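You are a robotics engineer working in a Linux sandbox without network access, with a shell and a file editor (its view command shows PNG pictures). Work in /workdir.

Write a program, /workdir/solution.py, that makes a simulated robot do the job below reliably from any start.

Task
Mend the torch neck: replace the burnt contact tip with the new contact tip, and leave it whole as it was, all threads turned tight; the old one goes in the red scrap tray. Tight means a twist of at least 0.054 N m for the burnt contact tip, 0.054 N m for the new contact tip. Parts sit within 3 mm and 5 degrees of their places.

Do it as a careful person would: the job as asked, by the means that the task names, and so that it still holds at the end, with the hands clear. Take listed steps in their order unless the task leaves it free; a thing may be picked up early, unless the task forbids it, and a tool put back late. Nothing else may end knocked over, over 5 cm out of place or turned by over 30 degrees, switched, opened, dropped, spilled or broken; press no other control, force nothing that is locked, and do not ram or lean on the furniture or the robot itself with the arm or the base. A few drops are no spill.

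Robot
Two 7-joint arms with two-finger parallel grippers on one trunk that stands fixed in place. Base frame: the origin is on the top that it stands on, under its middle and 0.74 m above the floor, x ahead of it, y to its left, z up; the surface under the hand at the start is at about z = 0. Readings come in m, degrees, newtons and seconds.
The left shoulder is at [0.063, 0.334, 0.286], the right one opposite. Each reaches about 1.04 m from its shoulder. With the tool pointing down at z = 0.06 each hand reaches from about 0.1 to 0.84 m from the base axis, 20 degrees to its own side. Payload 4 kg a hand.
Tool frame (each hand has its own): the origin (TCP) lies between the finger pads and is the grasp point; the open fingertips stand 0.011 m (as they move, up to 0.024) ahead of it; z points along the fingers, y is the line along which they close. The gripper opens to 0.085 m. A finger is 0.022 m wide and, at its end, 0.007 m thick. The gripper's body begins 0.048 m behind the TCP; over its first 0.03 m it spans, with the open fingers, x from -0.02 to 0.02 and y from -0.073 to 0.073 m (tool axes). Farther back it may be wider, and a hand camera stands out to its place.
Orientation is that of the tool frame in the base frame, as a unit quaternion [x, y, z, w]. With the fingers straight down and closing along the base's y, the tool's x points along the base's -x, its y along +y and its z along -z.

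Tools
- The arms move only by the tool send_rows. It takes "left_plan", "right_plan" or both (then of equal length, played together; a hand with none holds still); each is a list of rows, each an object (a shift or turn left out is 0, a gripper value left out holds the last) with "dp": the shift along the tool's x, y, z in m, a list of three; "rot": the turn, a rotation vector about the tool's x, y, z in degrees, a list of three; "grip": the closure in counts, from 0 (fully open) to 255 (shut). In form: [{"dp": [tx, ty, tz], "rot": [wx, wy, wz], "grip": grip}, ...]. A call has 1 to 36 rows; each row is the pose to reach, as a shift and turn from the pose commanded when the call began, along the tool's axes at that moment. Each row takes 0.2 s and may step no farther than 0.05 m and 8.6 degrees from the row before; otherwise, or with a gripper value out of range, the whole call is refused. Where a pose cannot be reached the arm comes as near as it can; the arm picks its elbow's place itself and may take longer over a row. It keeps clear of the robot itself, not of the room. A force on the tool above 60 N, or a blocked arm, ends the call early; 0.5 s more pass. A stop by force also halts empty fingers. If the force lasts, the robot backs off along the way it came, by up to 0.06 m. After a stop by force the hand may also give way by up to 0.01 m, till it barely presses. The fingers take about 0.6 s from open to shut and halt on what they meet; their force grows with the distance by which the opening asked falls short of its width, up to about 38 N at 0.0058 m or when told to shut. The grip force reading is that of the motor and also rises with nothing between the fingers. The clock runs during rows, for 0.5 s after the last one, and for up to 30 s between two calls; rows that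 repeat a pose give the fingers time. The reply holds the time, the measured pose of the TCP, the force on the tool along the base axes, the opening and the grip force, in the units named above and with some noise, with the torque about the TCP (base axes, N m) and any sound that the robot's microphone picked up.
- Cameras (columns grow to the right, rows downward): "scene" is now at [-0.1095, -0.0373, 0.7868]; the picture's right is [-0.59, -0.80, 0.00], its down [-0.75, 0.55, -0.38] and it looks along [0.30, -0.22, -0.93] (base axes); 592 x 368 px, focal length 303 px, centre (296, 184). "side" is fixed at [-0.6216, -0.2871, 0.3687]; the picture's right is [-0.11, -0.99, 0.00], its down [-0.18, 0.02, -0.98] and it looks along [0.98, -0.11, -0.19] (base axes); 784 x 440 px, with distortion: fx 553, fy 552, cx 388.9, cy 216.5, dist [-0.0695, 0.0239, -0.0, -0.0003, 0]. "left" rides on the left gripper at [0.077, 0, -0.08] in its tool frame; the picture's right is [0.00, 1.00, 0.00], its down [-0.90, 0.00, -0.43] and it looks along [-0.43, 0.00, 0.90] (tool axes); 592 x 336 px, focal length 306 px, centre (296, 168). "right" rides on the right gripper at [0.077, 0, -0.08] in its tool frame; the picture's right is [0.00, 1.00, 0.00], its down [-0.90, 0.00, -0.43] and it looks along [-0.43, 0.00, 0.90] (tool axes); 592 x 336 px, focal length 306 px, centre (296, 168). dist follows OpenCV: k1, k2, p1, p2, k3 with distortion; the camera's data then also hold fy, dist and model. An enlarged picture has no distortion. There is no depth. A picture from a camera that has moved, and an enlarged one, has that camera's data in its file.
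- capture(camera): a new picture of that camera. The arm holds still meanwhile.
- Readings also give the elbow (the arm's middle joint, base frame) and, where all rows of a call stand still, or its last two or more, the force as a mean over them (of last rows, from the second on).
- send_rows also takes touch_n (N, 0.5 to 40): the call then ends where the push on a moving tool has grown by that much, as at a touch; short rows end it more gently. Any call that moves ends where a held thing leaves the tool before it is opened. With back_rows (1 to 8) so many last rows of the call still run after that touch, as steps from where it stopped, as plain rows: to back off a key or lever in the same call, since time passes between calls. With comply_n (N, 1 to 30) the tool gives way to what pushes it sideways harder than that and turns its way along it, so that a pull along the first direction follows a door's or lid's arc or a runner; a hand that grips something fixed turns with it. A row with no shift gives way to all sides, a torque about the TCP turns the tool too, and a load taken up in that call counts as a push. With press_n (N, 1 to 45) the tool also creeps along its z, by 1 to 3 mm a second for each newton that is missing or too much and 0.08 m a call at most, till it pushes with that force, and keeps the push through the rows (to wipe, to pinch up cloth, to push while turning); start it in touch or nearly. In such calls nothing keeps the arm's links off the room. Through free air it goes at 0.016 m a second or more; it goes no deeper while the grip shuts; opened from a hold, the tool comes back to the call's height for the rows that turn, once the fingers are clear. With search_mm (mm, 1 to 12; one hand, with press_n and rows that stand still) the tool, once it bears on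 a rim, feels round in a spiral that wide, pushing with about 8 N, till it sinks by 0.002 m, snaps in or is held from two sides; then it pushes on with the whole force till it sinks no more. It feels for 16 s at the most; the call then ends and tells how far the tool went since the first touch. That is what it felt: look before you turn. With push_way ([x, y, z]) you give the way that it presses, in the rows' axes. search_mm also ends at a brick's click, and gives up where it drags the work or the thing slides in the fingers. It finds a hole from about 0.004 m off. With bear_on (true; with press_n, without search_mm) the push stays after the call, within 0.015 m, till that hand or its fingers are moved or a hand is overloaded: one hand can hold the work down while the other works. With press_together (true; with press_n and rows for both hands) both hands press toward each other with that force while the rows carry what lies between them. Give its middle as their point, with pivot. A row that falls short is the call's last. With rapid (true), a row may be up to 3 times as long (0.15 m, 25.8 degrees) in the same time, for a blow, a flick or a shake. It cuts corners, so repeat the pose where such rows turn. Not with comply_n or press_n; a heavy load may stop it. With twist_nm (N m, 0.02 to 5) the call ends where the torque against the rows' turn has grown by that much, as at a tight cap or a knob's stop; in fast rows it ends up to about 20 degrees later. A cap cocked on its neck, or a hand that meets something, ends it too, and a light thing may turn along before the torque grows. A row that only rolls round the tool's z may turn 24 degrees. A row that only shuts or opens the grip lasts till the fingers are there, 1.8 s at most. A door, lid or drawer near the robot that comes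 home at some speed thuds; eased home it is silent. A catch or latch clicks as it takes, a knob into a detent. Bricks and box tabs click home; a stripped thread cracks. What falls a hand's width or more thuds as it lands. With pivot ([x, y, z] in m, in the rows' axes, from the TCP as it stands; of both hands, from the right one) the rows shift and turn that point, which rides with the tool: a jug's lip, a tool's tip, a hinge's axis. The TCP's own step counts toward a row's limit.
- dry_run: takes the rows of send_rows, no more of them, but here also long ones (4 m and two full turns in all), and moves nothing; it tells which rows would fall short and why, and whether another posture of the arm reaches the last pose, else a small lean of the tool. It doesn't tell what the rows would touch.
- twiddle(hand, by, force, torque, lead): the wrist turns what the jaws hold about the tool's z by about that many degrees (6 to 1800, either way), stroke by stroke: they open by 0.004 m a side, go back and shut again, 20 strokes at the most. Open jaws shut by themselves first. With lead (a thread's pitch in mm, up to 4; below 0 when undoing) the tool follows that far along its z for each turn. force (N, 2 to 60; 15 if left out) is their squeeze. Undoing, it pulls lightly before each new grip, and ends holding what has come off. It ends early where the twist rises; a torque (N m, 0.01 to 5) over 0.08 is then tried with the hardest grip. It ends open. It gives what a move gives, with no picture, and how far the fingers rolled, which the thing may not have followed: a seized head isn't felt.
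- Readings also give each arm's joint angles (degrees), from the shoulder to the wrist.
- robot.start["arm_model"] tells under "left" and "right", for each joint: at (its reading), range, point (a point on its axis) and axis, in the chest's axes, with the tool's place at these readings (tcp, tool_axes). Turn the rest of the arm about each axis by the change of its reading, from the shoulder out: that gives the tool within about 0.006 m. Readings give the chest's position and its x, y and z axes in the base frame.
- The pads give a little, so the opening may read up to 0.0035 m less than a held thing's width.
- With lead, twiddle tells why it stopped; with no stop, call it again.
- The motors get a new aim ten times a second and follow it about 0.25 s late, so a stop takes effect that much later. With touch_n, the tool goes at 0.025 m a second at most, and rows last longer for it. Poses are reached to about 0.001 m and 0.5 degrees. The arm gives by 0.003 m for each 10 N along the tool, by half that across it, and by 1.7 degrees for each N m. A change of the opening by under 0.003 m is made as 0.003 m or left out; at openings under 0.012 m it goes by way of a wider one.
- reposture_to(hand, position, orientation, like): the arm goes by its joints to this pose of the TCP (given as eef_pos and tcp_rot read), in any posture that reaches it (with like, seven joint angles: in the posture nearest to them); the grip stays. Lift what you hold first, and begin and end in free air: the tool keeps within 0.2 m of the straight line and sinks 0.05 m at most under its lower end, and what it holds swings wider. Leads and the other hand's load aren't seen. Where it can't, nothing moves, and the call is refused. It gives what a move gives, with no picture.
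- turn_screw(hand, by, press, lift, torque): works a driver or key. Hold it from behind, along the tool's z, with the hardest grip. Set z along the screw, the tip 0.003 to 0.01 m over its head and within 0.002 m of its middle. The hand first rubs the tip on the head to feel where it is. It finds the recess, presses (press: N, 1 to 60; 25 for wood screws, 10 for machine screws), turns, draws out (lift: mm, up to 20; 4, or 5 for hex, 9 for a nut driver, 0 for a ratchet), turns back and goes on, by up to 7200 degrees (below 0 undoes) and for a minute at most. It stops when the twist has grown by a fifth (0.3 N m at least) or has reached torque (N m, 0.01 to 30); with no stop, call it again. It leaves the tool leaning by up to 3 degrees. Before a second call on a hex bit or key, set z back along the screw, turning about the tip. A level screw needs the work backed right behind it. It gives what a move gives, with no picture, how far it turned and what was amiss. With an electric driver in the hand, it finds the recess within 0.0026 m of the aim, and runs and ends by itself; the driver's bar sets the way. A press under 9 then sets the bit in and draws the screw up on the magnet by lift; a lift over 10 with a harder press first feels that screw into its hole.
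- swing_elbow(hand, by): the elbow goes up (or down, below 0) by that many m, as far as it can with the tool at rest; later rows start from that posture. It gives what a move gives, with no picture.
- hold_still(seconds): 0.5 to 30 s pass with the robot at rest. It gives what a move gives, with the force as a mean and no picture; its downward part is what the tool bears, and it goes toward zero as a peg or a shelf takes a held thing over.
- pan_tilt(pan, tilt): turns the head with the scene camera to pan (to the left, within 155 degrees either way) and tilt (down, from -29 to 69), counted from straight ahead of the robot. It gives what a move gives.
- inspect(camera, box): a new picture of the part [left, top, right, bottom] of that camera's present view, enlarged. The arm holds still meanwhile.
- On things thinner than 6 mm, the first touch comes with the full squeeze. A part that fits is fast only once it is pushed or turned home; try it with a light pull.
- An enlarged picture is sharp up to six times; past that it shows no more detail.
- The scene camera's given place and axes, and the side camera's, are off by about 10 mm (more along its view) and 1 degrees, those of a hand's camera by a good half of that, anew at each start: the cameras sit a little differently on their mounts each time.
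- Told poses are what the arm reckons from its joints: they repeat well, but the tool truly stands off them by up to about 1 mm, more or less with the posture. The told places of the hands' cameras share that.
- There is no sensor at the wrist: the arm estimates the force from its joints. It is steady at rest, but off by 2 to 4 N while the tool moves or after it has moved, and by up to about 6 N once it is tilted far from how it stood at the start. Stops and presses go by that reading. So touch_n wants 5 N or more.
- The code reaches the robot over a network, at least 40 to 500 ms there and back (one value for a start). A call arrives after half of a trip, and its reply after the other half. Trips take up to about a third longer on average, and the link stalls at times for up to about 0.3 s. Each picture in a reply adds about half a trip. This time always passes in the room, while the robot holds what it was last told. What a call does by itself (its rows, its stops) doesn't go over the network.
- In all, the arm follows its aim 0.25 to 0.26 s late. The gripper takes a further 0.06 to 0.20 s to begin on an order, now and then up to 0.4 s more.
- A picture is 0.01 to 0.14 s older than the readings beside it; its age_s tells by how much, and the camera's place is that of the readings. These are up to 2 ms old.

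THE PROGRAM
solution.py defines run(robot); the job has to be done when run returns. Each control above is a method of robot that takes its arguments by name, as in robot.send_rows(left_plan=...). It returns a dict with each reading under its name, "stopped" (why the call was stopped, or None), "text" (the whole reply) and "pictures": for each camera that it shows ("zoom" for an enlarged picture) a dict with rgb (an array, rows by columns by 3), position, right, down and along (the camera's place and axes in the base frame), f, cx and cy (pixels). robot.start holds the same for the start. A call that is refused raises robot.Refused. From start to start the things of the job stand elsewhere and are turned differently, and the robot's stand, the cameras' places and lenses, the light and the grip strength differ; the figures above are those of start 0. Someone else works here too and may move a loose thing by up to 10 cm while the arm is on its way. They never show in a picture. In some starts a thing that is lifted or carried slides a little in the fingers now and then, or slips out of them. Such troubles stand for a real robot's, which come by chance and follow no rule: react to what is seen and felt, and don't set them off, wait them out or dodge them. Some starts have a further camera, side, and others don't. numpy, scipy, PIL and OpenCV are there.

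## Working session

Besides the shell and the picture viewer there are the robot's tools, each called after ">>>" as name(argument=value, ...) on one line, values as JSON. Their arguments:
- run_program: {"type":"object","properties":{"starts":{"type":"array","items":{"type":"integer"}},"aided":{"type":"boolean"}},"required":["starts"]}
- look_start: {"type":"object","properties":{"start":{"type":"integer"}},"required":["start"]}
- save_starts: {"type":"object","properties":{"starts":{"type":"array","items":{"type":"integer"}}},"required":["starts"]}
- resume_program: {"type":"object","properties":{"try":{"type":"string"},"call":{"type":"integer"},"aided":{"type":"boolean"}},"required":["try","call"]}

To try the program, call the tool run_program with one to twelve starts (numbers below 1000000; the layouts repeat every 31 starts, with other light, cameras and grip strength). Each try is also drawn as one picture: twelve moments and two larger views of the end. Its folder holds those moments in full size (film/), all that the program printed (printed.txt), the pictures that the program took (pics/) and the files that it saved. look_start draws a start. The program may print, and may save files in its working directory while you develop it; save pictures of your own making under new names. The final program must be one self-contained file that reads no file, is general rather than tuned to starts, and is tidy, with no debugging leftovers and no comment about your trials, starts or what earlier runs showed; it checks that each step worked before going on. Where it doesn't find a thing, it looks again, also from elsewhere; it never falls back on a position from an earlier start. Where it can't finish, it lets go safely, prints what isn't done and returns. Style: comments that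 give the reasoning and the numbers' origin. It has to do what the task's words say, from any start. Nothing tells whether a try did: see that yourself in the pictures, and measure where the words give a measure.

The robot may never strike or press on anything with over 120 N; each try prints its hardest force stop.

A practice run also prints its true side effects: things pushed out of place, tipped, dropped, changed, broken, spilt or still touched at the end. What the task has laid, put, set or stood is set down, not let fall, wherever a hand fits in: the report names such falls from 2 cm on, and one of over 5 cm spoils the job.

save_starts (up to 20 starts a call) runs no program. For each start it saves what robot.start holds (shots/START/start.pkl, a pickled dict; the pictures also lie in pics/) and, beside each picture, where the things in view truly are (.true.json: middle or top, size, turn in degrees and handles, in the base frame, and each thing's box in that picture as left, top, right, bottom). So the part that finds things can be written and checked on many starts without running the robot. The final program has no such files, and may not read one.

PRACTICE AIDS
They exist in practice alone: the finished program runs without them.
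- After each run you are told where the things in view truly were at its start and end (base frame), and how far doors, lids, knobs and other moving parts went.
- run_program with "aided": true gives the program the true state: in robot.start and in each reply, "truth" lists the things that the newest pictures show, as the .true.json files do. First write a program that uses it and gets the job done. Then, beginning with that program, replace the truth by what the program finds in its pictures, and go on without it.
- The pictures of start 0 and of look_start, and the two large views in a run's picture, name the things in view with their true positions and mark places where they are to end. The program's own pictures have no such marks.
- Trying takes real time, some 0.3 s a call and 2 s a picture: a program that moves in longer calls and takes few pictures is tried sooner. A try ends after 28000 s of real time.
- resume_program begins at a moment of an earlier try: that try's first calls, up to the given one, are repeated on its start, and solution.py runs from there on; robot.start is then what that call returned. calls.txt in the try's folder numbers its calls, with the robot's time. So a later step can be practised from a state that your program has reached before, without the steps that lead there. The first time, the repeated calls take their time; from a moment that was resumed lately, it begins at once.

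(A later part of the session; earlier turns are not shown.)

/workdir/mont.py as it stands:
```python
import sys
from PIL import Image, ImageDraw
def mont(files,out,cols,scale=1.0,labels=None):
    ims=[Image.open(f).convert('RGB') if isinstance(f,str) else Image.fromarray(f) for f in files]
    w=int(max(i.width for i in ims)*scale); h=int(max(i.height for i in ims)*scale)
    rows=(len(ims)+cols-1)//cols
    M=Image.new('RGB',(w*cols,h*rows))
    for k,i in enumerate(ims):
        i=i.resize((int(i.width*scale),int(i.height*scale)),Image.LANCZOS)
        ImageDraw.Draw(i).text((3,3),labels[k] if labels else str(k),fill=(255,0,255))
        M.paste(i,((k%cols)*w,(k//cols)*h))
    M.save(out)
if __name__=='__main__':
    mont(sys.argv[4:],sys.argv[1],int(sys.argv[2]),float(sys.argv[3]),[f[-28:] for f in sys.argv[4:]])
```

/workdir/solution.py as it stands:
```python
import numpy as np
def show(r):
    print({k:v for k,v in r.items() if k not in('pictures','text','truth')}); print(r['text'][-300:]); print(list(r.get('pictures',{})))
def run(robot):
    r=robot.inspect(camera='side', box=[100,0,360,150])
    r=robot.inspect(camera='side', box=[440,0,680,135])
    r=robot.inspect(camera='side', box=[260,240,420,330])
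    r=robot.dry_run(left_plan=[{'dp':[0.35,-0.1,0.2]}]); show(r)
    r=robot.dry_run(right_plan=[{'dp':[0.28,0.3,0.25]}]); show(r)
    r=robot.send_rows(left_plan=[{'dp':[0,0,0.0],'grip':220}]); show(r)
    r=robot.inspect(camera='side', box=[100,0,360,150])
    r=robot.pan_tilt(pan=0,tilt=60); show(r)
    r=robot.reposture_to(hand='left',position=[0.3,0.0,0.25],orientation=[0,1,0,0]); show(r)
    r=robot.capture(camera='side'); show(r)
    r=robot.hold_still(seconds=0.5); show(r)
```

View /workdir/v/a.png

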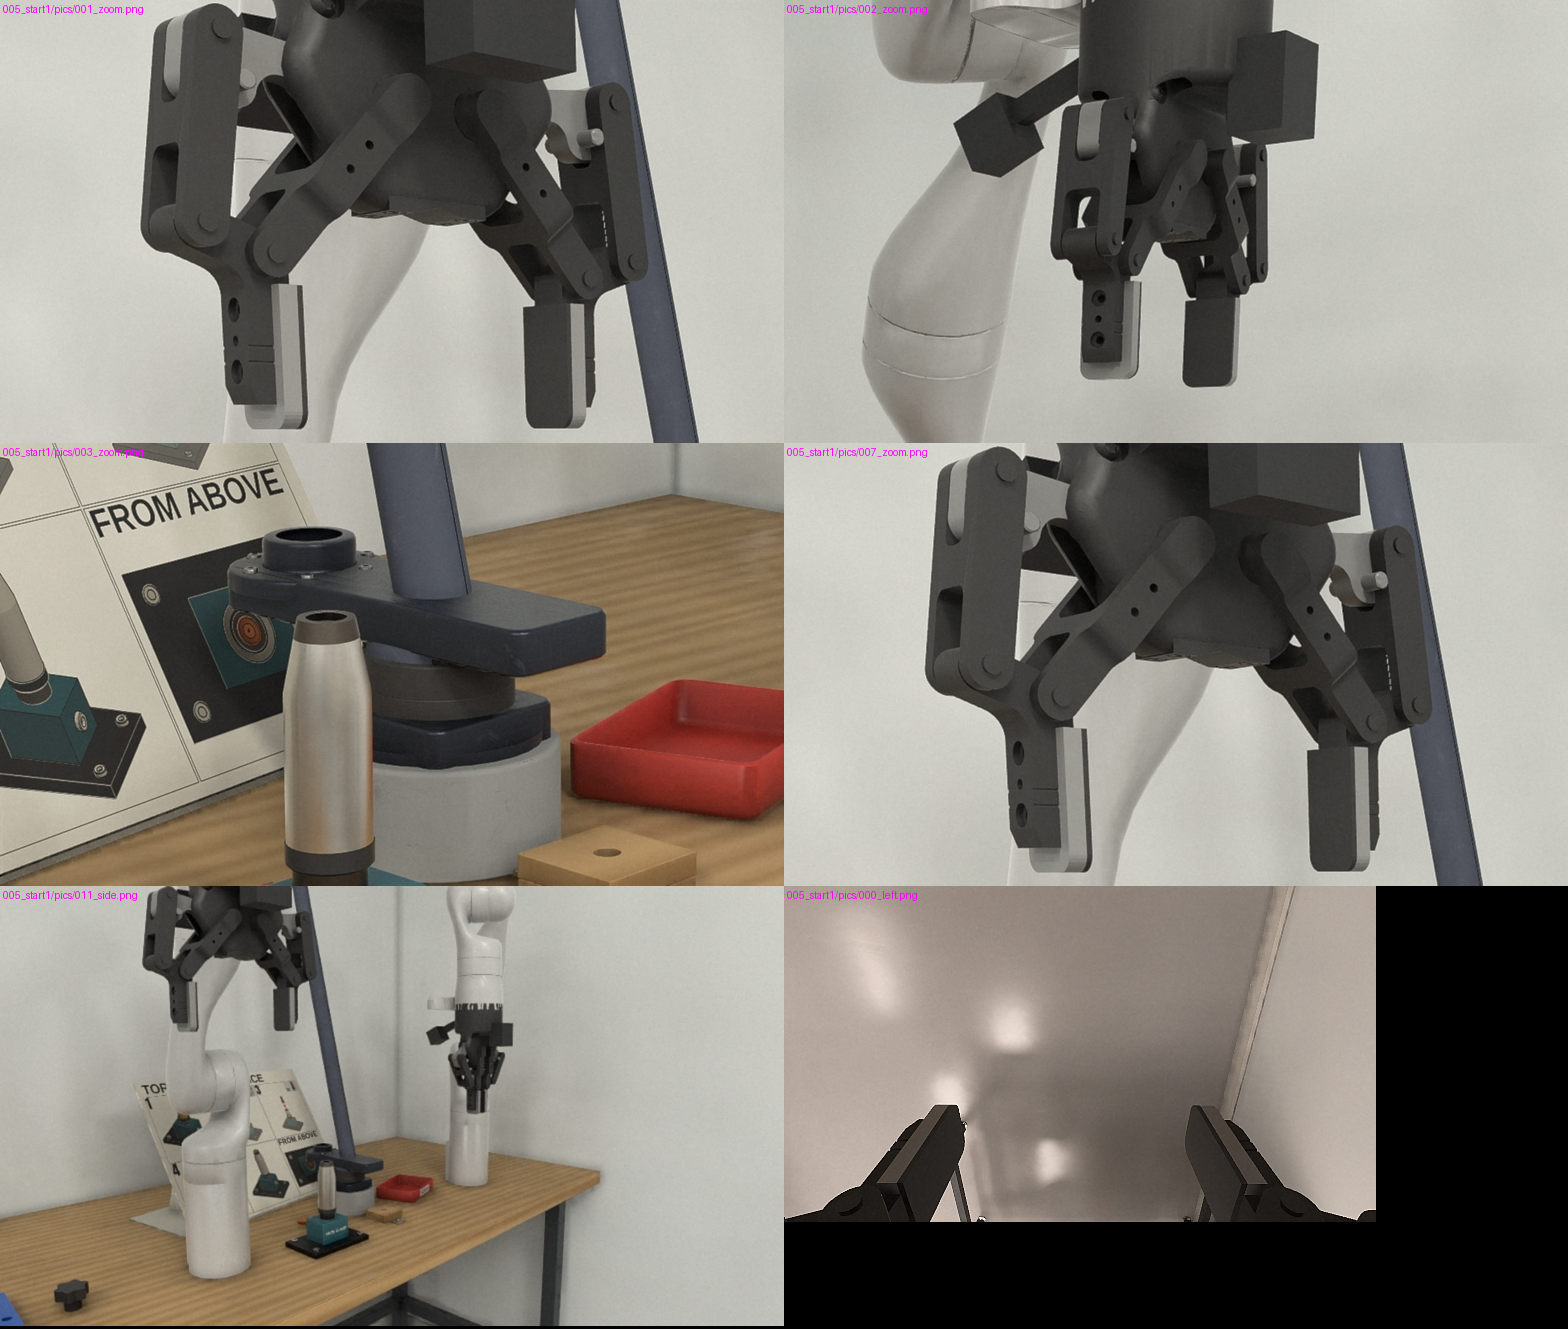

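```bash
cd /workdir; cat > lib0.py <<'E'
import numpy as np, cv2
from scipy.spatial.transform import Rotation as Rot
np.set_printoptions(precision=4,suppress=True,linewidth=200)
Z=np.array([0,0,1.])
def unit(v):
    v=np.asarray(v,float); return v/np.linalg.norm(v)
def rv(axis,deg): return Rot.from_rotvec(unit(axis)*np.radians(deg)).as_matrix()
def down(yaw):
    c,s=np.cos(np.radians(yaw)),np.sin(np.radians(yaw))
    x=np.array([c,s,0]); z=-Z
    return np.column_stack([x,np.cross(z,x),z])
CAMP=np.array([0.077,0,-0.08]); _a=np.radians(25.5)
CAMR=np.column_stack([[0,1,0],[-np.cos(_a),0,-np.sin(_a)],[-np.sin(_a),0,np.cos(_a)]])
def cam_pose(eye,at,up):
    a=unit(np.asarray(at,float)-eye); r=unit(np.cross(a,up)); d=np.cross(a,r)
    R=np.column_stack([r,d,a])@CAMR.T
    return np.asarray(eye)-R@CAMP,R
class Arm:
    def __init__(s,robot,name):
        s.robot,s.name=robot,name; s.read(robot.start); s.p,s.R=s.mp,s.mR
    def read(s,r):
        n=s.name; s.r=r
        s.mp=np.array(r[n+'_eef_pos']); s.mR=Rot.from_quat(r[n+'_tcp_rot']).as_matrix()
        s.q=np.array(r[n+'_joint angles']); s.F=np.array(r[n+'_ft_force']); s.M=np.array(r[n+'_moment']); s.w=r[n+'_gripper_width']; s.gf=r[n+'_grasp_force']
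        return r
    def log(s,t=''):
        extra={k:v for k,v in s.r.items() if not k.startswith(('left_','right_','chest','head','text','pictures','truth','time_s','arm_model')) and v is not None}
        print(t,'t',s.r['time_s'],'p',s.mp,'z',s.mR[:,2].round(3),'yaw',round(np.degrees(np.arctan2(s.mR[1,0],s.mR[0,0])),1),'F',s.F,'M',s.M,'w',s.w,'gf',s.gf,'q',s.q,extra)
    def sync(s): s.p,s.R=s.mp,s.mR
    def rows(s,p,R,step=0.03,turn=7):
        dp=s.R.T@(np.asarray(p)-s.p); w=Rot.from_matrix(s.R.T@R).as_rotvec(degrees=True)
        n=int(max(1,np.ceil(np.linalg.norm(dp)/step),np.ceil(np.linalg.norm(w)/turn)))
        return [{'dp':list(dp*k/n),'rot':list(w*k/n)} for k in range(1,n+1)]
    def move(s,p,R=None,step=0.03,turn=7,grip=None,**kw):
        R=s.R if R is None else R
        while True:
            rows=s.rows(p,R,step,turn); part=rows[:36]
            if grip is not None: part[0]['grip']=grip
            r=s.read(s.robot.send_rows(**{s.name+'_plan':part},**kw))
            s.p,s.R=s.p+s.R@part[-1]['dp'],s.R@Rot.from_rotvec(part[-1]['rot'],degrees=True).as_matrix()
            if r['stopped'] or np.linalg.norm(s.p-s.mp)>0.004 or 'press_n' in kw: s.sync(); return r
            if len(rows)<=36: return r
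    def grip(s,g,n=1):
        return s.read(s.robot.send_rows(**{s.name+'_plan':[{'grip':g}]*n}))
    def jump(s,p,R,like=None):
        kw={} if like is None else {'like':list(like)}
        r=s.read(s.robot.reposture_to(hand=s.name,position=list(map(float,p)),orientation=list(Rot.from_matrix(R).as_quat()),**kw))
        s.p,s.R=np.array(p,float),R
        if np.linalg.norm(s.p-s.mp)>0.004: s.sync()
        return r
    def still(s,t=0.5): return s.read(s.robot.hold_still(seconds=t))
    def shot(s): return s.robot.capture(camera=s.name)
    def zoom(s,box): return s.robot.inspect(camera=s.name,box=[int(b) for b in box])
def counts(w): return int(np.clip(round(255*(1-w/0.085)),0,255))
E
cat > exp.py <<'E'
def run(robot):
    L,Rr=Arm(robot,'left'),Arm(robot,'right')
    L.jump([0.45,0.1,0.3],down(180)); L.log()
    p,R=cam_pose(np.array([0.45,-0.35,0.42]),[0.45,0.1,0.42],Z); Rr.jump(p,R); Rr.still(); Rr.log()
    Rr.shot(); Rr.zoom([100,60,490,280])
    L.move(L.p,down(270)); L.still(); L.log(); Rr.shot(); Rr.zoom([100,60,490,280])
    for g in (100,170,200,255):
        L.grip(g); L.log(g); Rr.zoom([180,150,410,280]); L.shot()
    L.grip(0); L.log(); Rr.zoom([180,150,410,280]); L.shot()
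    Rr.jump([0.4,-0.5,0.35],down(180))
    for eye,at,up in (([0.03,0,0.42],[0.0,0,0.0],[-1,0,0]),([0.16,-0.105,0.33],[0.16,-0.105,0.0],[-1,0,0]),([0.42,0,0.12],[0,0,0.12],Z),([0.42,-0.105,0.10],[0.16,-0.105,0.10],Z)):
        p,R=cam_pose(np.array(eye),at,up)
        for flip in (1,-1):
            p,R=cam_pose(np.array(eye),at,np.array(up)*flip)
            try:
                L.jump(p,R); L.still(); L.log(); L.shot(); L.zoom([120,68,472,268]); break
            except robot.Refused as e: print('refused',eye,flip,e)
E
cat lib0.py exp.py > solution.py
```

```text
(no output)
```

>>> run_program(starts=[10], aided=true)

```text
start 10: the program crashed; ended at 2 s after 2 calls; force stops 0; side effects: none; picture: runs/006_start10/film.png
truly, at the start (base frame, m): new contact tip middle [0.198, 0.055, 0.008], turned 43.0 degrees; torch nozzle middle [0.16, -0.105, 0.103], turned 90.0 degrees; scrap top [0.158, 0.216, 0.004], turned 85.0 degrees; red scrap tray middle [0.158, 0.216, 0.013], turned 85.0 degrees
truly, at the end (base frame, m): new contact tip middle [0.198, 0.055, 0.008], turned 43.0 degrees; torch nozzle middle [0.16, -0.105, 0.103], turned 90.0 degrees; scrap top [0.158, 0.216, 0.004], turned 85.0 degrees; red scrap tray middle [0.158, 0.216, 0.013], turned 85.0 degrees
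 t 1.6 p [0.4503 0.0995 0.2998] z [-0.006  0.002 -1.   ] yaw -180.0 F [-2.1  0.1  0.2] M [ 0.   -0.03 -0.03] w 0.0852 gf 0.1 q [  6.9  24.7 -36.2  81.3  14.4  78.9 136.6] {}
Traceback (most recent call last):
  File "solution.py", line 58, in run
    p,R=cam_pose(np.array([0.45,-0.35,0.42]),[0.45,0.1,0.42],Z); Rr.jump(p,R); Rr.still(); Rr.log()
                                                                 ~~~~~~~^^^^^
  File "solution.py", line 47, in jump
    r=s.read(s.robot.reposture_to(hand=s.name,position=list(map(float,p)),orientation=list(Rot.from_matrix(R).as_quat()),**kw))
             ~~~~~~~~~~~~~~~~~~~~^^^^^^^^^^^^^^^^^^^^^^^^^^^^^^^^^^^^^^^^^^^^^^^^^^^^^^^^^^^^^^^^^^^^^^^^^^^^^^^^^^^^^^^^^^^^^
Refused: it found no way there; nothing moved
```

```bash
cd /workdir; cat >> lib0.py <<'E'
def skew(a): return np.array([[0,-a[2],a[1]],[a[2],0,-a[0]],[-a[1],a[0],0.]])
class Kin:
    def __init__(s,start,name):
        m=start['arm_model'][name]; c=np.array(start['chest position']); A=np.array(start['chest axes']).T
        s.at=np.radians(m['at']); s.ax=np.array([unit(A@a) for a in m['axis']]); s.pt=np.array(m['point'])@A.T+c
        s.tcp=A@m['tcp']+c; s.R=Rot.from_matrix(A@np.array(m['tool_axes']).T).as_matrix(); s.lim=np.radians(m['range'])
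        s.K=np.array([skew(a) for a in s.ax]); s.K2=s.K@s.K
    def fk(s,q):
        q=np.atleast_2d(q)-s.at; n=len(q)
        R=np.broadcast_to(np.eye(3),(n,3,3)); t=np.zeros((n,3)); P=np.empty((n,7,3)); A=np.empty((n,7,3))
        for i in range(7):
            P[:,i]=R@s.pt[i]+t; A[:,i]=R@s.ax[i]
            R=R@(np.eye(3)+np.sin(q[:,i])[:,None,None]*s.K[i]+(1-np.cos(q[:,i]))[:,None,None]*s.K2[i])
            t=P[:,i]-R@s.pt[i]
        return R@s.tcp+t,R@s.R,P,A
    def ik(s,p,R,q,it=40,margin=3):
        q=np.array(np.atleast_2d(q),float); m=np.radians(margin)
        for k in range(it):
            tp,tR,P,A=s.fk(q)
            e=np.hstack([p-tp,0.3*Rot.from_matrix(R@tR.transpose(0,2,1)).as_rotvec()])
            err=np.linalg.norm(e,axis=1)
            J=np.concatenate([np.cross(A,tp[:,None]-P),0.3*A],axis=2).transpose(0,2,1)
            dq=(J.transpose(0,2,1)@np.linalg.solve(J@J.transpose(0,2,1)+1e-4*np.eye(6),e[...,None]))[...,0]
            dq*=np.minimum(1,0.4/(np.abs(dq).max(axis=1,keepdims=True)+1e-9))
            q=q+dq
            q[:,::2]=(q[:,::2]+np.pi)%(2*np.pi)-np.pi
            q=np.clip(q,s.lim[:,0]+m,s.lim[:,1]-m)
        return q,err
    def solve(s,p,R,n=60):
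        rng=np.random.default_rng(0); q,err=s.ik(np.array(p),R,rng.uniform(s.lim[:,0],s.lim[:,1],(n,7))*0.8)
        q=q[err<1e-3]
        if not len(q): return q,q
        el=s.fk(q)[2][:,3]; o=np.argsort(-el[:,2]); return np.degrees(q[o]),el[o]
E
cat > t.py <<'E'
from lib0 import *
import pickle,time
d=pickle.load(open('shots/10/start.pkl','rb'))
K={n:Kin(d,n) for n in('left','right')}
print(K['left'].fk(np.radians([6.9,24.7,-36.2,81.3,14.4,78.9,136.6]))[:2])
for n in K:
    print(n); tp,tR,P,A=K[n].fk(np.zeros(7)); print(tp,tR,np.hstack([P[0],A[0]]),sep='\n')
for up in (Z,-Z):
    t=time.time(); p,R=cam_pose(np.array([0.45,-0.3,0.42]),[0.45,0.1,0.42],up); q,el=K['right'].solve(p,R); print(p,len(q),time.time()-t); print(q[:4].round(),el[:4])
for eye,at,up in (([0.05,0,0.36],[0.0,0,0.0],[0,1,0]),([0.16,-0.105,0.33],[0.16,-0.105,0.0],[-1,0,0]),([0.36,0,0.14],[0,0,0.14],Z),([0.40,-0.105,0.10],[0.16,-0.105,0.10],Z)):
    for f in (1,-1):
        p,R=cam_pose(np.array(eye),at,np.array(up)*f)
        for n in K:
            q,el=K[n].solve(p,R); print(eye,f,n,p,len(q),q[:1].round(),el[:1])
E
python3 t.py
```

```text
(array([[0.4502, 0.099 , 0.3003]]), array([[[-1.    , -0.    , -0.0046],
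        [-0.    ,  1.    ,  0.0002],
        [ 0.0046,  0.0002, -1.    ]]]))
left
[[0.06   0.3288 1.3306]]
[[[-1.     -0.0001 -0.    ]
  [ 0.0001 -1.      0.0001]
  [-0.      0.0001  1.    ]]]
[[ 0.06    0.33    0.1576  0.      0.     -1.    ]
 [ 0.06    0.3354  0.2859 -0.      1.      0.    ]
 [ 0.06    0.3418  0.4963 -0.      0.      1.    ]
 [ 0.06    0.3354  0.7067 -0.      1.     -0.    ]
 [ 0.06    0.329   0.9151 -0.      0.      1.    ]
 [ 0.06    0.3288  1.0211  0.      1.     -0.    ]
 [ 0.06    0.3287  1.1886 -0.      0.0001  1.    ]]
right
[[ 0.06   -0.3287  1.3306]]
[[[-1.      0.0001 -0.0001]
  [-0.0001 -1.     -0.0001]
  [-0.0001 -0.0001  1.    ]]]
[[ 0.06   -0.33    0.1576  0.      0.      1.    ]
 [ 0.06   -0.3353  0.2859 -0.0001  1.      0.    ]
 [ 0.06   -0.3417  0.4963  0.0001  0.     -1.    ]
 [ 0.06   -0.3354  0.7067 -0.0001  1.      0.    ]
 [ 0.06   -0.329   0.9151  0.0001  0.0001 -1.    ]
 [ 0.06   -0.3288  1.0211 -0.0001  1.      0.0001]
 [ 0.06   -0.3287  1.1885  0.0001  0.0001 -1.    ]]
[ 0.45   -0.1946  0.3849] 44 0.016989946365356445
[[ -26.   51.   -9.  112.  104. -114.  -20.]
 [ -26.   51.   -9.  112.  104. -114.  -20.]
 [ -26.   51.   -9.  112.  104. -114.  -20.]
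 [ -26.   51.   -9.  112.  104. -114.  -20.]] [[ 0.3509 -0.4808  0.55  ]
 [ 0.3509 -0.4808  0.55  ]
 [ 0.3509 -0.4808  0.55  ]
 [ 0.3509 -0.4808  0.55  ]]
[ 0.45   -0.1946  0.4551] 43 0.015288829803466797
[[ -19.   16.    2.   93.  -59.  100.  -64.]
 [ -10.   16.   14.   93.  -61.  103.  -62.]
 [ 162.  -16. -172.   92.  -59.  104.  -61.]
 [  -6.   16.   19.   93.  -62.  104.  -61.]] [[ 0.1699 -0.3735  0.6898]
 [ 0.1768 -0.3558  0.6894]
 [ 0.1797 -0.3491  0.6893]
 [ 0.1801 -0.348   0.6889]]
[0.05, 0, 0.36] 1 left [ 0.0355 -0.0351  0.2556] 38 [[ 94.  30.   9.  83. 171. -94.   8.]] [[0.0516 0.1218 0.6515]]
[0.05, 0, 0.36] 1 right [ 0.0355 -0.0351  0.2556] 57 [[ -93.   15. -172.  136.  164.  -36. -160.]] [[ 0.0371 -0.4362  0.6929]]
[0.05, 0, 0.36] -1 left [0.0355 0.0351 0.2556] 57 [[ -93.   15. -172.  135.  164.  -36. -160.]] [[0.0371 0.4361 0.6929]]
[0.05, 0, 0.36] -1 right [0.0355 0.0351 0.2556] 38 [[ 94.  30.   9.  83. 171. -94.   8.]] [[ 0.0515 -0.1218  0.6515]]
[0.16, -0.105, 0.33] 1 left [ 0.1951 -0.105   0.2246] 57 [[ 62.  33.   5.  83. 156. -80. -49.]] [[0.1733 0.1325 0.6398]]
[0.16, -0.105, 0.33] 1 right [ 0.1951 -0.105   0.2246] 50 [[ 45.  14.   6. 114. -18.  74. 150.]] [[ 0.1345 -0.263   0.6946]]
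[0.16, -0.105, 0.33] -1 left [ 0.1249 -0.105   0.2246] 58 [[ 103.   24.    5.   98.   26.   64. -110.]] [[0.0275 0.1598 0.6695]]
[0.16, -0.105, 0.33] -1 right [ 0.1249 -0.105   0.2246] 54 [[  60.    1.  -46.  130. -151.  -61.   57.]] [[ 0.0664 -0.3334  0.7067]]
[0.36, 0, 0.14] 1 left [0.2546 0.     0.1049] 0 [] []
[0.36, 0, 0.14] 1 right [0.2546 0.     0.1049] 0 [] []
[0.36, 0, 0.14] -1 left [0.2546 0.     0.1751] 28 [[  38.   56.    7.   77.  145. -107.  158.]] [[0.3362 0.118  0.5223]]
[0.36, 0, 0.14] -1 right [0.2546 0.     0.1751] 28 [[  38.   56.    7.   77.  145. -107.  158.]] [[ 0.3361 -0.1179  0.5223]]
[0.4, -0.105, 0.1] 1 left [ 0.2946 -0.105   0.0649] 0 [] []
[0.4, -0.105, 0.1] 1 right [ 0.2946 -0.105   0.0649] 0 [] []
[0.4, -0.105, 0.1] -1 left [ 0.2946 -0.105   0.1351] 22 [[  41.   71.    1.   48.  140. -114.  143.]] [[0.3658 0.0744 0.421 ]]
[0.4, -0.105, 0.1] -1 right [ 0.2946 -0.105   0.1351] 27 [[ 24.  58.   1.  82. -22. 102. -15.]] [[ 0.3893 -0.1906  0.5079]]
```

```bash
cd /workdir; cat > exp.py <<'E'
def run(robot):
    L,Rr=Arm(robot,'left'),Arm(robot,'right')
    Rr.jump([0.4,-0.4,0.4],down(180))
    L.jump([0.45,0.1,0.3],down(180)); L.log()
    p,R=cam_pose(np.array([0.45,-0.3,0.42]),[0.45,0.1,0.42],-Z); Rr.jump(p,R,[-10,16,14,93,-61,103,-62]); Rr.still(); Rr.log()
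    Rr.shot(); Rr.zoom([100,60,490,280])
    L.move(L.p,down(270)); L.still(); L.log(); Rr.shot(); Rr.zoom([100,60,490,280])
    for g in (100,170,200,255):
        L.grip(g); L.log(g); Rr.zoom([180,50,410,180]); L.shot()
    L.grip(0); L.log(); Rr.zoom([180,50,410,180]); L.shot()
    Rr.jump([0.4,-0.5,0.35],down(180))
    for eye,at,up in (([0.09,0,0.36],[0.02,0,0.1],[0,-1,0]),([0.16,-0.105,0.33],[0.16,-0.105,0.0],[1,0,0]),([0.40,-0.105,0.10],[0.16,-0.105,0.10],-Z),([0.36,0,0.14],[0,0,0.14],-Z)):
            p,R=cam_pose(np.array(eye),at,np.array(up))
            try:
                L.jump(p,R); L.still(); L.log(); L.shot(); L.zoom([120,68,472,268])
            except robot.Refused as e: print('refused',eye,e)
E
cat lib0.py exp.py > solution.py
```

```text
(no output)
```

>>> run_program(starts=[10], aided=true)

```text
start 10: the program ran to its end; ended at 60 s after 42 calls; force stops 0; side effects: none; picture: runs/007_start10/film.png
truly, at the start (base frame, m): new contact tip middle [0.198, 0.055, 0.008], turned 43.0 degrees; torch nozzle middle [0.16, -0.105, 0.103], turned 90.0 degrees; scrap top [0.158, 0.216, 0.004], turned 85.0 degrees; red scrap tray middle [0.158, 0.216, 0.013], turned 85.0 degrees
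truly, at the end (base frame, m): new contact tip middle [0.198, 0.055, 0.008], turned 43.0 degrees; torch nozzle middle [0.16, -0.105, 0.103], turned 90.0 degrees; scrap top [0.158, 0.216, 0.004], turned 85.0 degrees; red scrap tray middle [0.158, 0.216, 0.013], turned 85.0 degrees
 t 5.8 p [0.4504 0.0996 0.2995] z [ 0.  0. -1.] yaw 180.0 F [-1.4  1.3  0.5] M [-0.19 -0.04  0.08] w 0.0852 gf 0.1 q [  6.9  24.6 -36.1  81.6  14.5  78.6 136.6] {}
 t 18.7 p [ 0.4496 -0.1951  0.4548] z [-0.002  0.903 -0.429] yaw -89.7 F [-1.5  0.9 -3. ] M [ 0.4  -0.03 -0.31] w 0.0852 gf 0.0 q [-11.1  16.3  12.5  93.  -61.1 102.3 -61.9] {}
 t 23.3 p [0.4504 0.1002 0.3   ] z [-0.001 -0.004 -1.   ] yaw -90.0 F [-1.3 -0.2 -0.3] M [ 0.02 -0.15 -0.14] w 0.0852 gf 0.0 q [ 18.5  21.5 -17.2  82.1   6.1  77.3  54.1] {}
100 t 24.9 p [0.4504 0.1002 0.3   ] z [-0.001 -0.004 -1.   ] yaw -90.0 F [-1.3 -0.3 -0.3] M [ 0.04 -0.16 -0.15] w 0.0524 gf 0.1 q [ 18.5  21.5 -17.2  82.1   6.1  77.3  54.1] {"left joints allow a turn about the tool's z of": [170.0, -290.0]}
170 t 26.4 p [0.4503 0.1001 0.2999] z [-0.001 -0.004 -1.   ] yaw -90.0 F [-1.4 -0.3 -0.2] M [ 0.04 -0.17 -0.14] w 0.0284 gf 0.1 q [ 18.5  21.5 -17.2  82.1   6.1  77.3  54.1] {"left joints allow a turn about the tool's z of": [170.0, -290.0]}
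200 t 27.9 p [0.4503 0.1001 0.2999] z [-0.001 -0.004 -1.   ] yaw -90.0 F [-1.4 -0.4 -0.2] M [ 0.05 -0.17 -0.15] w 0.0184 gf 0.0 q [ 18.5  21.5 -17.2  82.1   6.1  77.3  54.1] {"left joints allow a turn about the tool's z of": [170.0, -290.0]}
255 t 29.7 p [0.4503 0.1001 0.2999] z [-0.001 -0.004 -1.   ] yaw -90.0 F [-1.4 -0.5 -0.3] M [ 0.06 -0.16 -0.15] w 0.0 gf 21.0 q [ 18.5  21.5 -17.2  82.1   6.1  77.3  54.1] {"left joints allow a turn about the tool's z of": [170.0, -290.0]}
 t 31.4 p [0.4503 0.1001 0.2998] z [-0.001 -0.004 -1.   ] yaw -90.0 F [-1.2 -0.3 -0.2] M [ 0.04 -0.14 -0.15] w 0.0852 gf 0.1 q [ 18.5  21.5 -17.2  82.1   6.1  77.3  54.1] {"left joints allow a turn about the tool's z of": [170.0, -290.0]}
 t 40.4 p [0.0627 0.035  0.2579] z [-0.234 -0.433 -0.871] yaw -82.7 F [-0.8 -0.6  0.4] M [ 0.22 -0.02  0.11] w 0.0852 gf 0.0 q [ 38.2 -12.4 -20.6 134.1 -40.6  49.   52.5] {}
 t 49.6 p [ 0.1245 -0.1046  0.2245] z [ 0.431  0.    -0.902] yaw 0.1 F [-1.4  0.  -0.1] M [ 0.03  0.11 -0.09] w 0.0852 gf 0.0 q [131.7  29.8  49.1  98.7   4.   59.5 -89. ] {}
 t 55.9 p [ 0.2945 -0.1054  0.1348] z [-0.903 -0.003 -0.43 ] yaw 0.7 F [-3.7  0.3 -2.4] M [ 0.01 -0.11 -0.12] w 0.0852 gf 0.0 q [ 40.6  71.3   1.4  47.9 -40.3 113.5 -37.5] {}
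 t 59.4 p [ 0.2544 -0.      0.1751] z [-0.905 -0.    -0.425] yaw 0.0 F [-2.5  0.5 -1.4] M [-0.02 -0.26 -0.14] w 0.0852 gf 0.0 q [ 20.8  59.6 -27.2  76.5 -18.5  97.5 -40.5] {}
```

```bash
cd /workdir; ls runs/007_start10/pics | grep png | tr '\n' ' '; cat > vis.py <<'E'
import json,numpy as np,cv2
from mont import mont
def load(f):
    c=json.load(open(f[:-4]+'.json')); c={k:np.array(v) if isinstance(v,list) else v for k,v in c.items()}
    c['rgb']=cv2.imread(f)[...,::-1].copy(); return c
def proj(c,P):
    d=np.asarray(P,float)-c['position']; z=d@c['along']
    return np.stack([c['cx']+c['f']*(d@c['right'])/z,c['cy']+c['f']*(d@c['down'])/z],-1)
def ortho(c,o,ex,ey,xr,yr,res,step=0.01,gain=1.0):
    xs=np.arange(xr[0],xr[1],res); ys=np.arange(yr[0],yr[1],res)
    P=np.array(o)+xs[None,:,None]*np.array(ex)+ys[:,None,None]*np.array(ey)
    uv=(proj(c,P)-0.5).astype(np.float32); im=cv2.remap(c['rgb'],uv[...,0],uv[...,1],cv2.INTER_CUBIC)
    im=(255*(im/255.)**(1/gain)).astype(np.uint8)
    if step:
        ov=im.copy()
        for x in np.arange(np.ceil(xr[0]/step),xr[1]/step)*step:
            u=int(round((x-xr[0])/res)); cv2.line(ov,(u,0),(u,len(ys)),(0,255,0),1); cv2.putText(im,str(int(round(x*1000))),(u+1,len(ys)-3),0,0.3,(255,0,0))
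        for y in np.arange(np.ceil(yr[0]/step),yr[1]/step)*step:
            v=int(round((y-yr[0])/res)); cv2.line(ov,(0,v),(len(xs),v),(0,255,0),1); cv2.putText(im,str(int(round(y*1000))),(1,v-1),0,0.3,(255,0,0))
        m=(ov!=im).any(-1)&(ov==(0,255,0)).all(-1); im[m]=(0.7*im[m]+0.3*np.array([0,255,0])).astype(np.uint8)
    return im
E
cat > t.py <<'E'
from vis import *
import glob
fs=sorted(glob.glob('runs/007_start10/pics/*zoom.png'))
o=[0.4504,0.1,0.3]
ims=[ortho(load(fs[0]),o,[-1,0,0],[0,0,-1],(-0.1,0.12),(-0.24,0.04),0.0004,0.02,1.6),ortho(load(fs[1]),o,[-1,0,0],[0,0,-1],(-0.1,0.12),(-0.24,0.04),0.0004,0.02,1.6)]
mont(ims,'v/a.png',2)
ims=[ortho(load(f),o,[-1,0,0],[0,0,-1],(-0.08,0.08),(-0.1,0.04),0.0003,0.01,1.6) for f in fs[2:7]]
mont(ims,'v/b.png',3)
E
python3 t.py
```

```text
000_left.png 000_right.png 000_scene.png 000_side.png 007_right.png 008_zoom.png 012_right.png 013_zoom.png 015_zoom.png 016_left.png 018_zoom.png 019_left.png 021_zoom.png 022_left.png 025_zoom.png 026_left.png 028_zoom.png 029_left.png 034_left.png 035_zoom.png 039_left.png 040_zoom.png 044_left.png 045_zoom.png 048_left.png 049_zoom.png 
```

View /workdir/v/a.png

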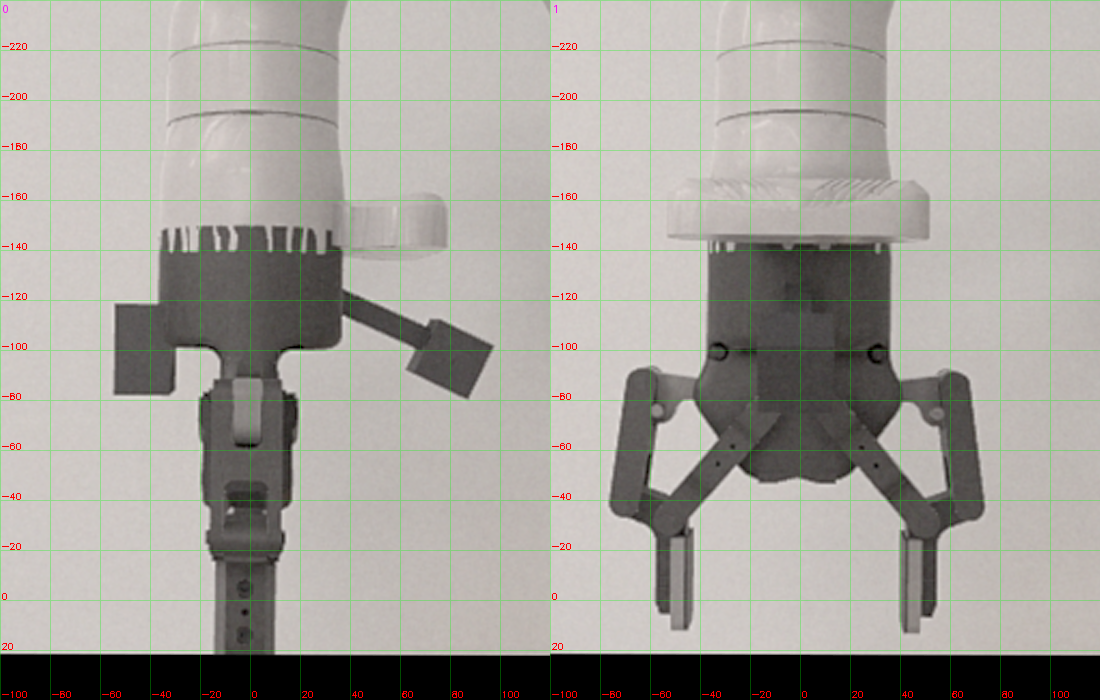

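View /workdir/v/b.png

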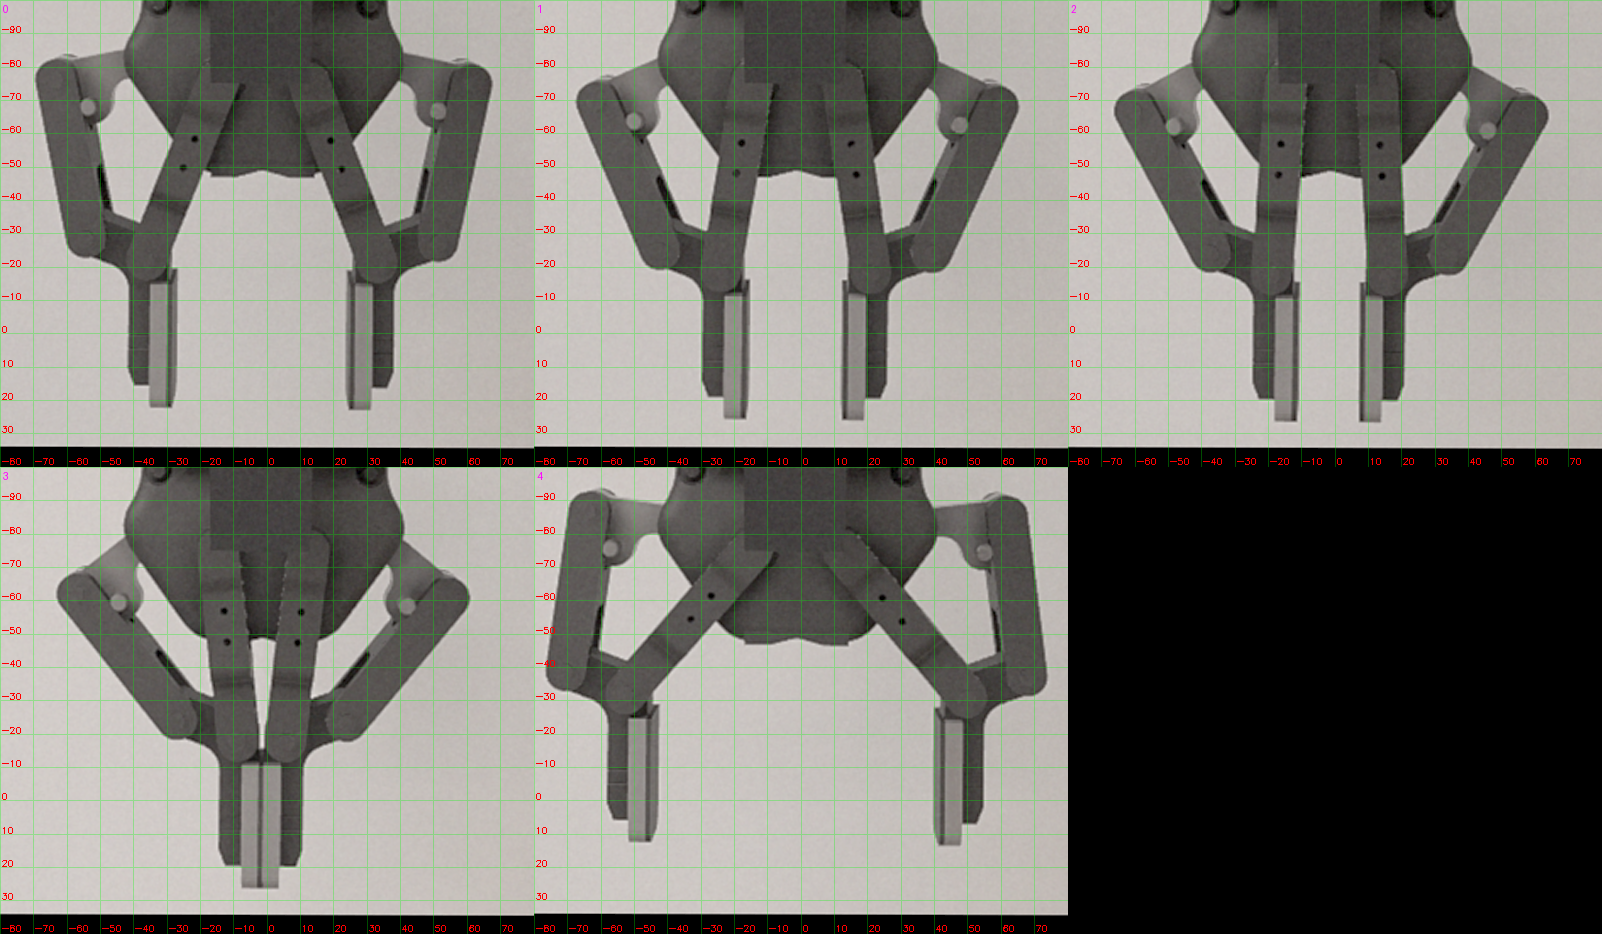

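```bash
cd /workdir; cat > t.py <<'E'
from vis import *
import glob
D='runs/007_start10/pics/'
ims=[ortho(load(D+'034_left.png'),[0,0,0.135],[1,0,0],[0,-1,0],(-0.12,0.12),(-0.09,0.09),0.0004,0.02,1.8),
ortho(load(D+'049_zoom.png'),[0,0,0],[0,1,0],[0,0,-1],(-0.12,0.12),(-0.24,0.02),0.0004,0.02,1.8),
ortho(load(D+'045_zoom.png'),[0.16,-0.105,0],[0,1,0],[0,0,-1],(-0.07,0.07),(-0.16,0.01),0.00025,0.01,1.5),
ortho(load(D+'040_zoom.png'),[0.16,-0.105,0.01],[1,0,0],[0,-1,0],(-0.07,0.07),(-0.07,0.07),0.00025,0.01,1.8)]
mont(ims,'v/a.png',2)
mont([D+n+'_left.png' for n in('016','019','022','026','034','039','044','048')],'v/b.png',3,0.85)
E
python3 t.py
```

```text
(no output)
```

View /workdir/v/a.png

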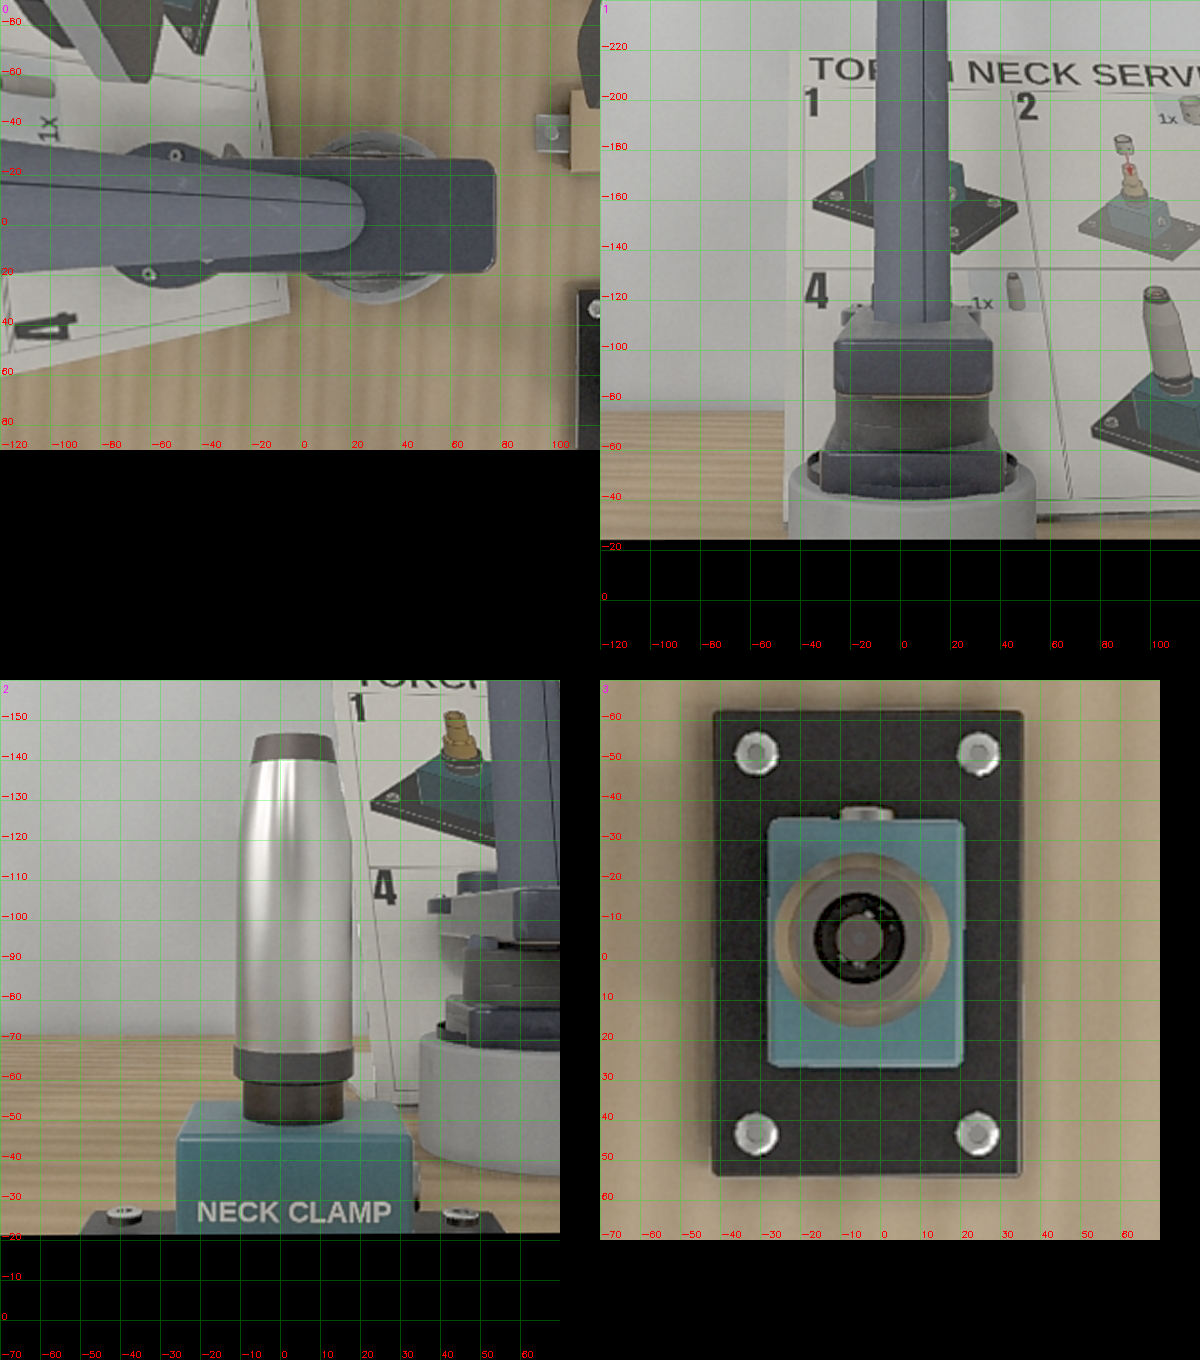

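View /workdir/v/b.png

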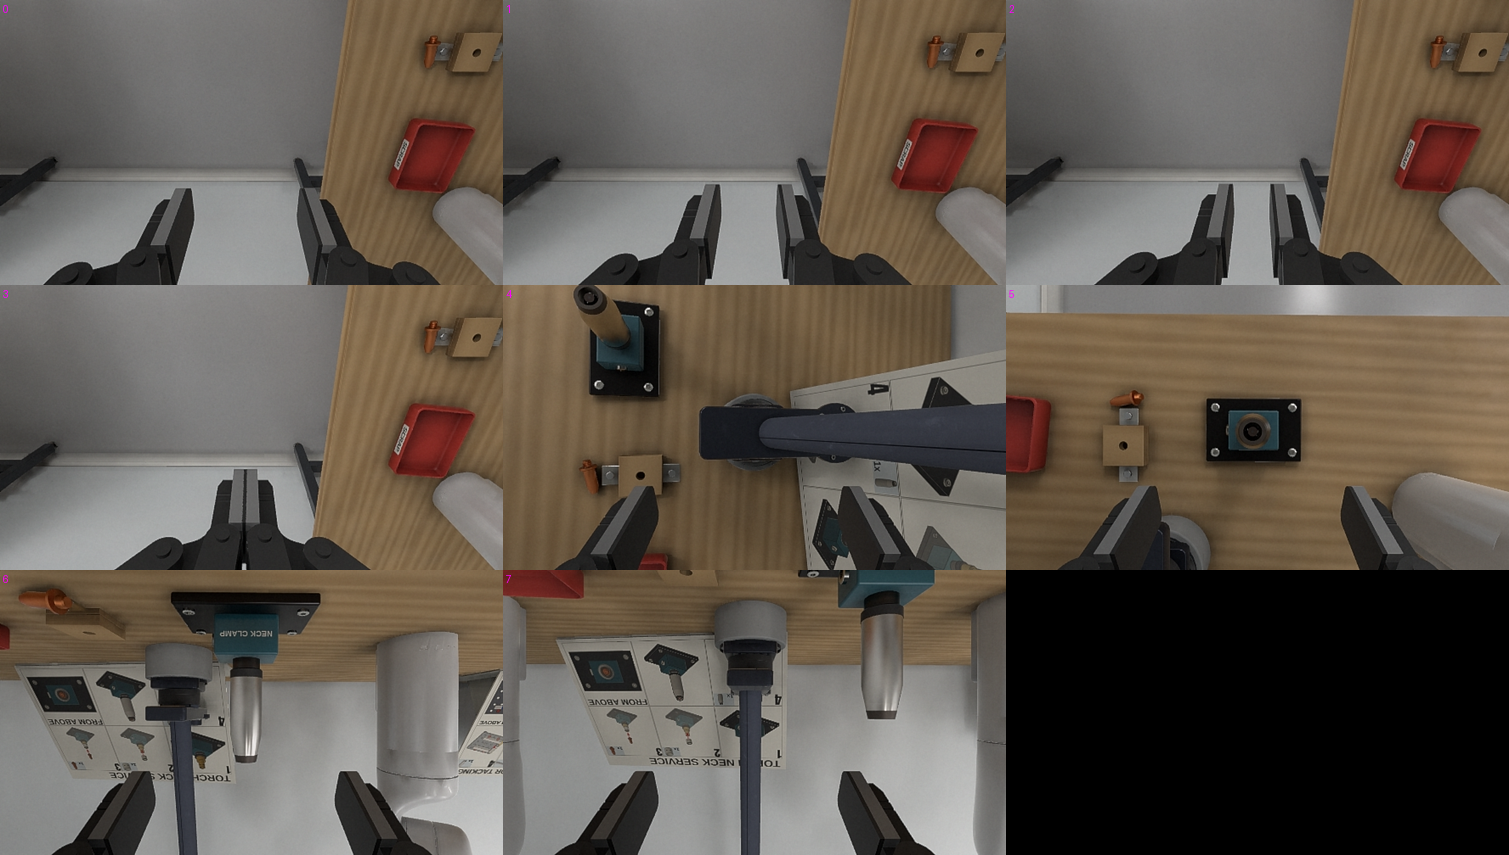

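```bash
cd /workdir; cat >> lib0.py <<'E'
def truth(r,name):
    for t in r.get('truth',[]):
        if t['name']==name: return t
def ptruth(r):
    for t in r.get('truth',[]):
        if t['name'] not in('leaflet','scrap','red scrap tray'): print('    ',t['name'],t.get('centre'),t['yaw'],t.get('tilt'),t['size'])
def sidezoom(robot,P,half=0.05,cam='side'):
    c=robot.start['pictures'][cam] if cam=='side' else robot.capture(camera=cam)['pictures'][cam]
    d=np.asarray(P)-c['position']; z=d@c['along']; u=c['cx']+c['f']*(d@c['right'])/z; v=c['cy']+c['f']*(d@c['down'])/z; h=c['f']*half/z
    return robot.inspect(camera=cam,box=[int(u-h),int(v-h),int(u+h),int(v+h)])
E
cat > exp.py <<'E'
def run(robot):
    L,Rr=Arm(robot,'left'),Arm(robot,'right')
    Rr.jump([0.4,-0.5,0.35],down(180))
    T=np.array([0.16,-0.105,0])
    L.jump(T+[0,0,0.22],down(90)); L.grip(counts(0.045)); L.log()
    L.move(T+[0,0,0.108],step=0.015); L.still(); L.log('at'); L.shot()
    L.grip(255); L.still(); L.log('shut'); L.shot()
    for k in range(8):
        L.move(L.p+[0,0,0.003],step=0.001); L.log('pull')
    ptruth(sidezoom(robot,T+[0,0,0.12],0.06))
    L.move(T+[0,0,0.21],step=0.01); L.log('off'); ptruth(L.shot()); ptruth(sidezoom(robot,T+[0,0,0.12],0.06))
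    S=np.array([0.19,-0.21,0])
    L.move(S+[0,0,0.21]); L.move(S+[0,0,0.055],step=0.02); L.move(S+[0,0,0.035],step=0.002,touch_n=6); L.log('down')
    L.grip(counts(0.045)); L.move(S+[0,0,0.2],step=0.02); ptruth(L.shot())
    p,R=cam_pose(np.array([0.32,-0.105,0.11]),[0.16,-0.105,0.11],-Z); L.grip(0); L.move([0.3,-0.105,0.25]); L.jump(p+[0.05,0,0],R);L.move(p,R); L.still(); L.shot(); L.zoom([200,110,392,226])
    L.move(p+[0.05,0,0.1]); L.jump(T+[0,0,0.18],down(90)); L.still(); L.shot(); L.zoom([236,100,356,168])
E
cat lib0.py exp.py > solution.py
```

```text
(no output)
```

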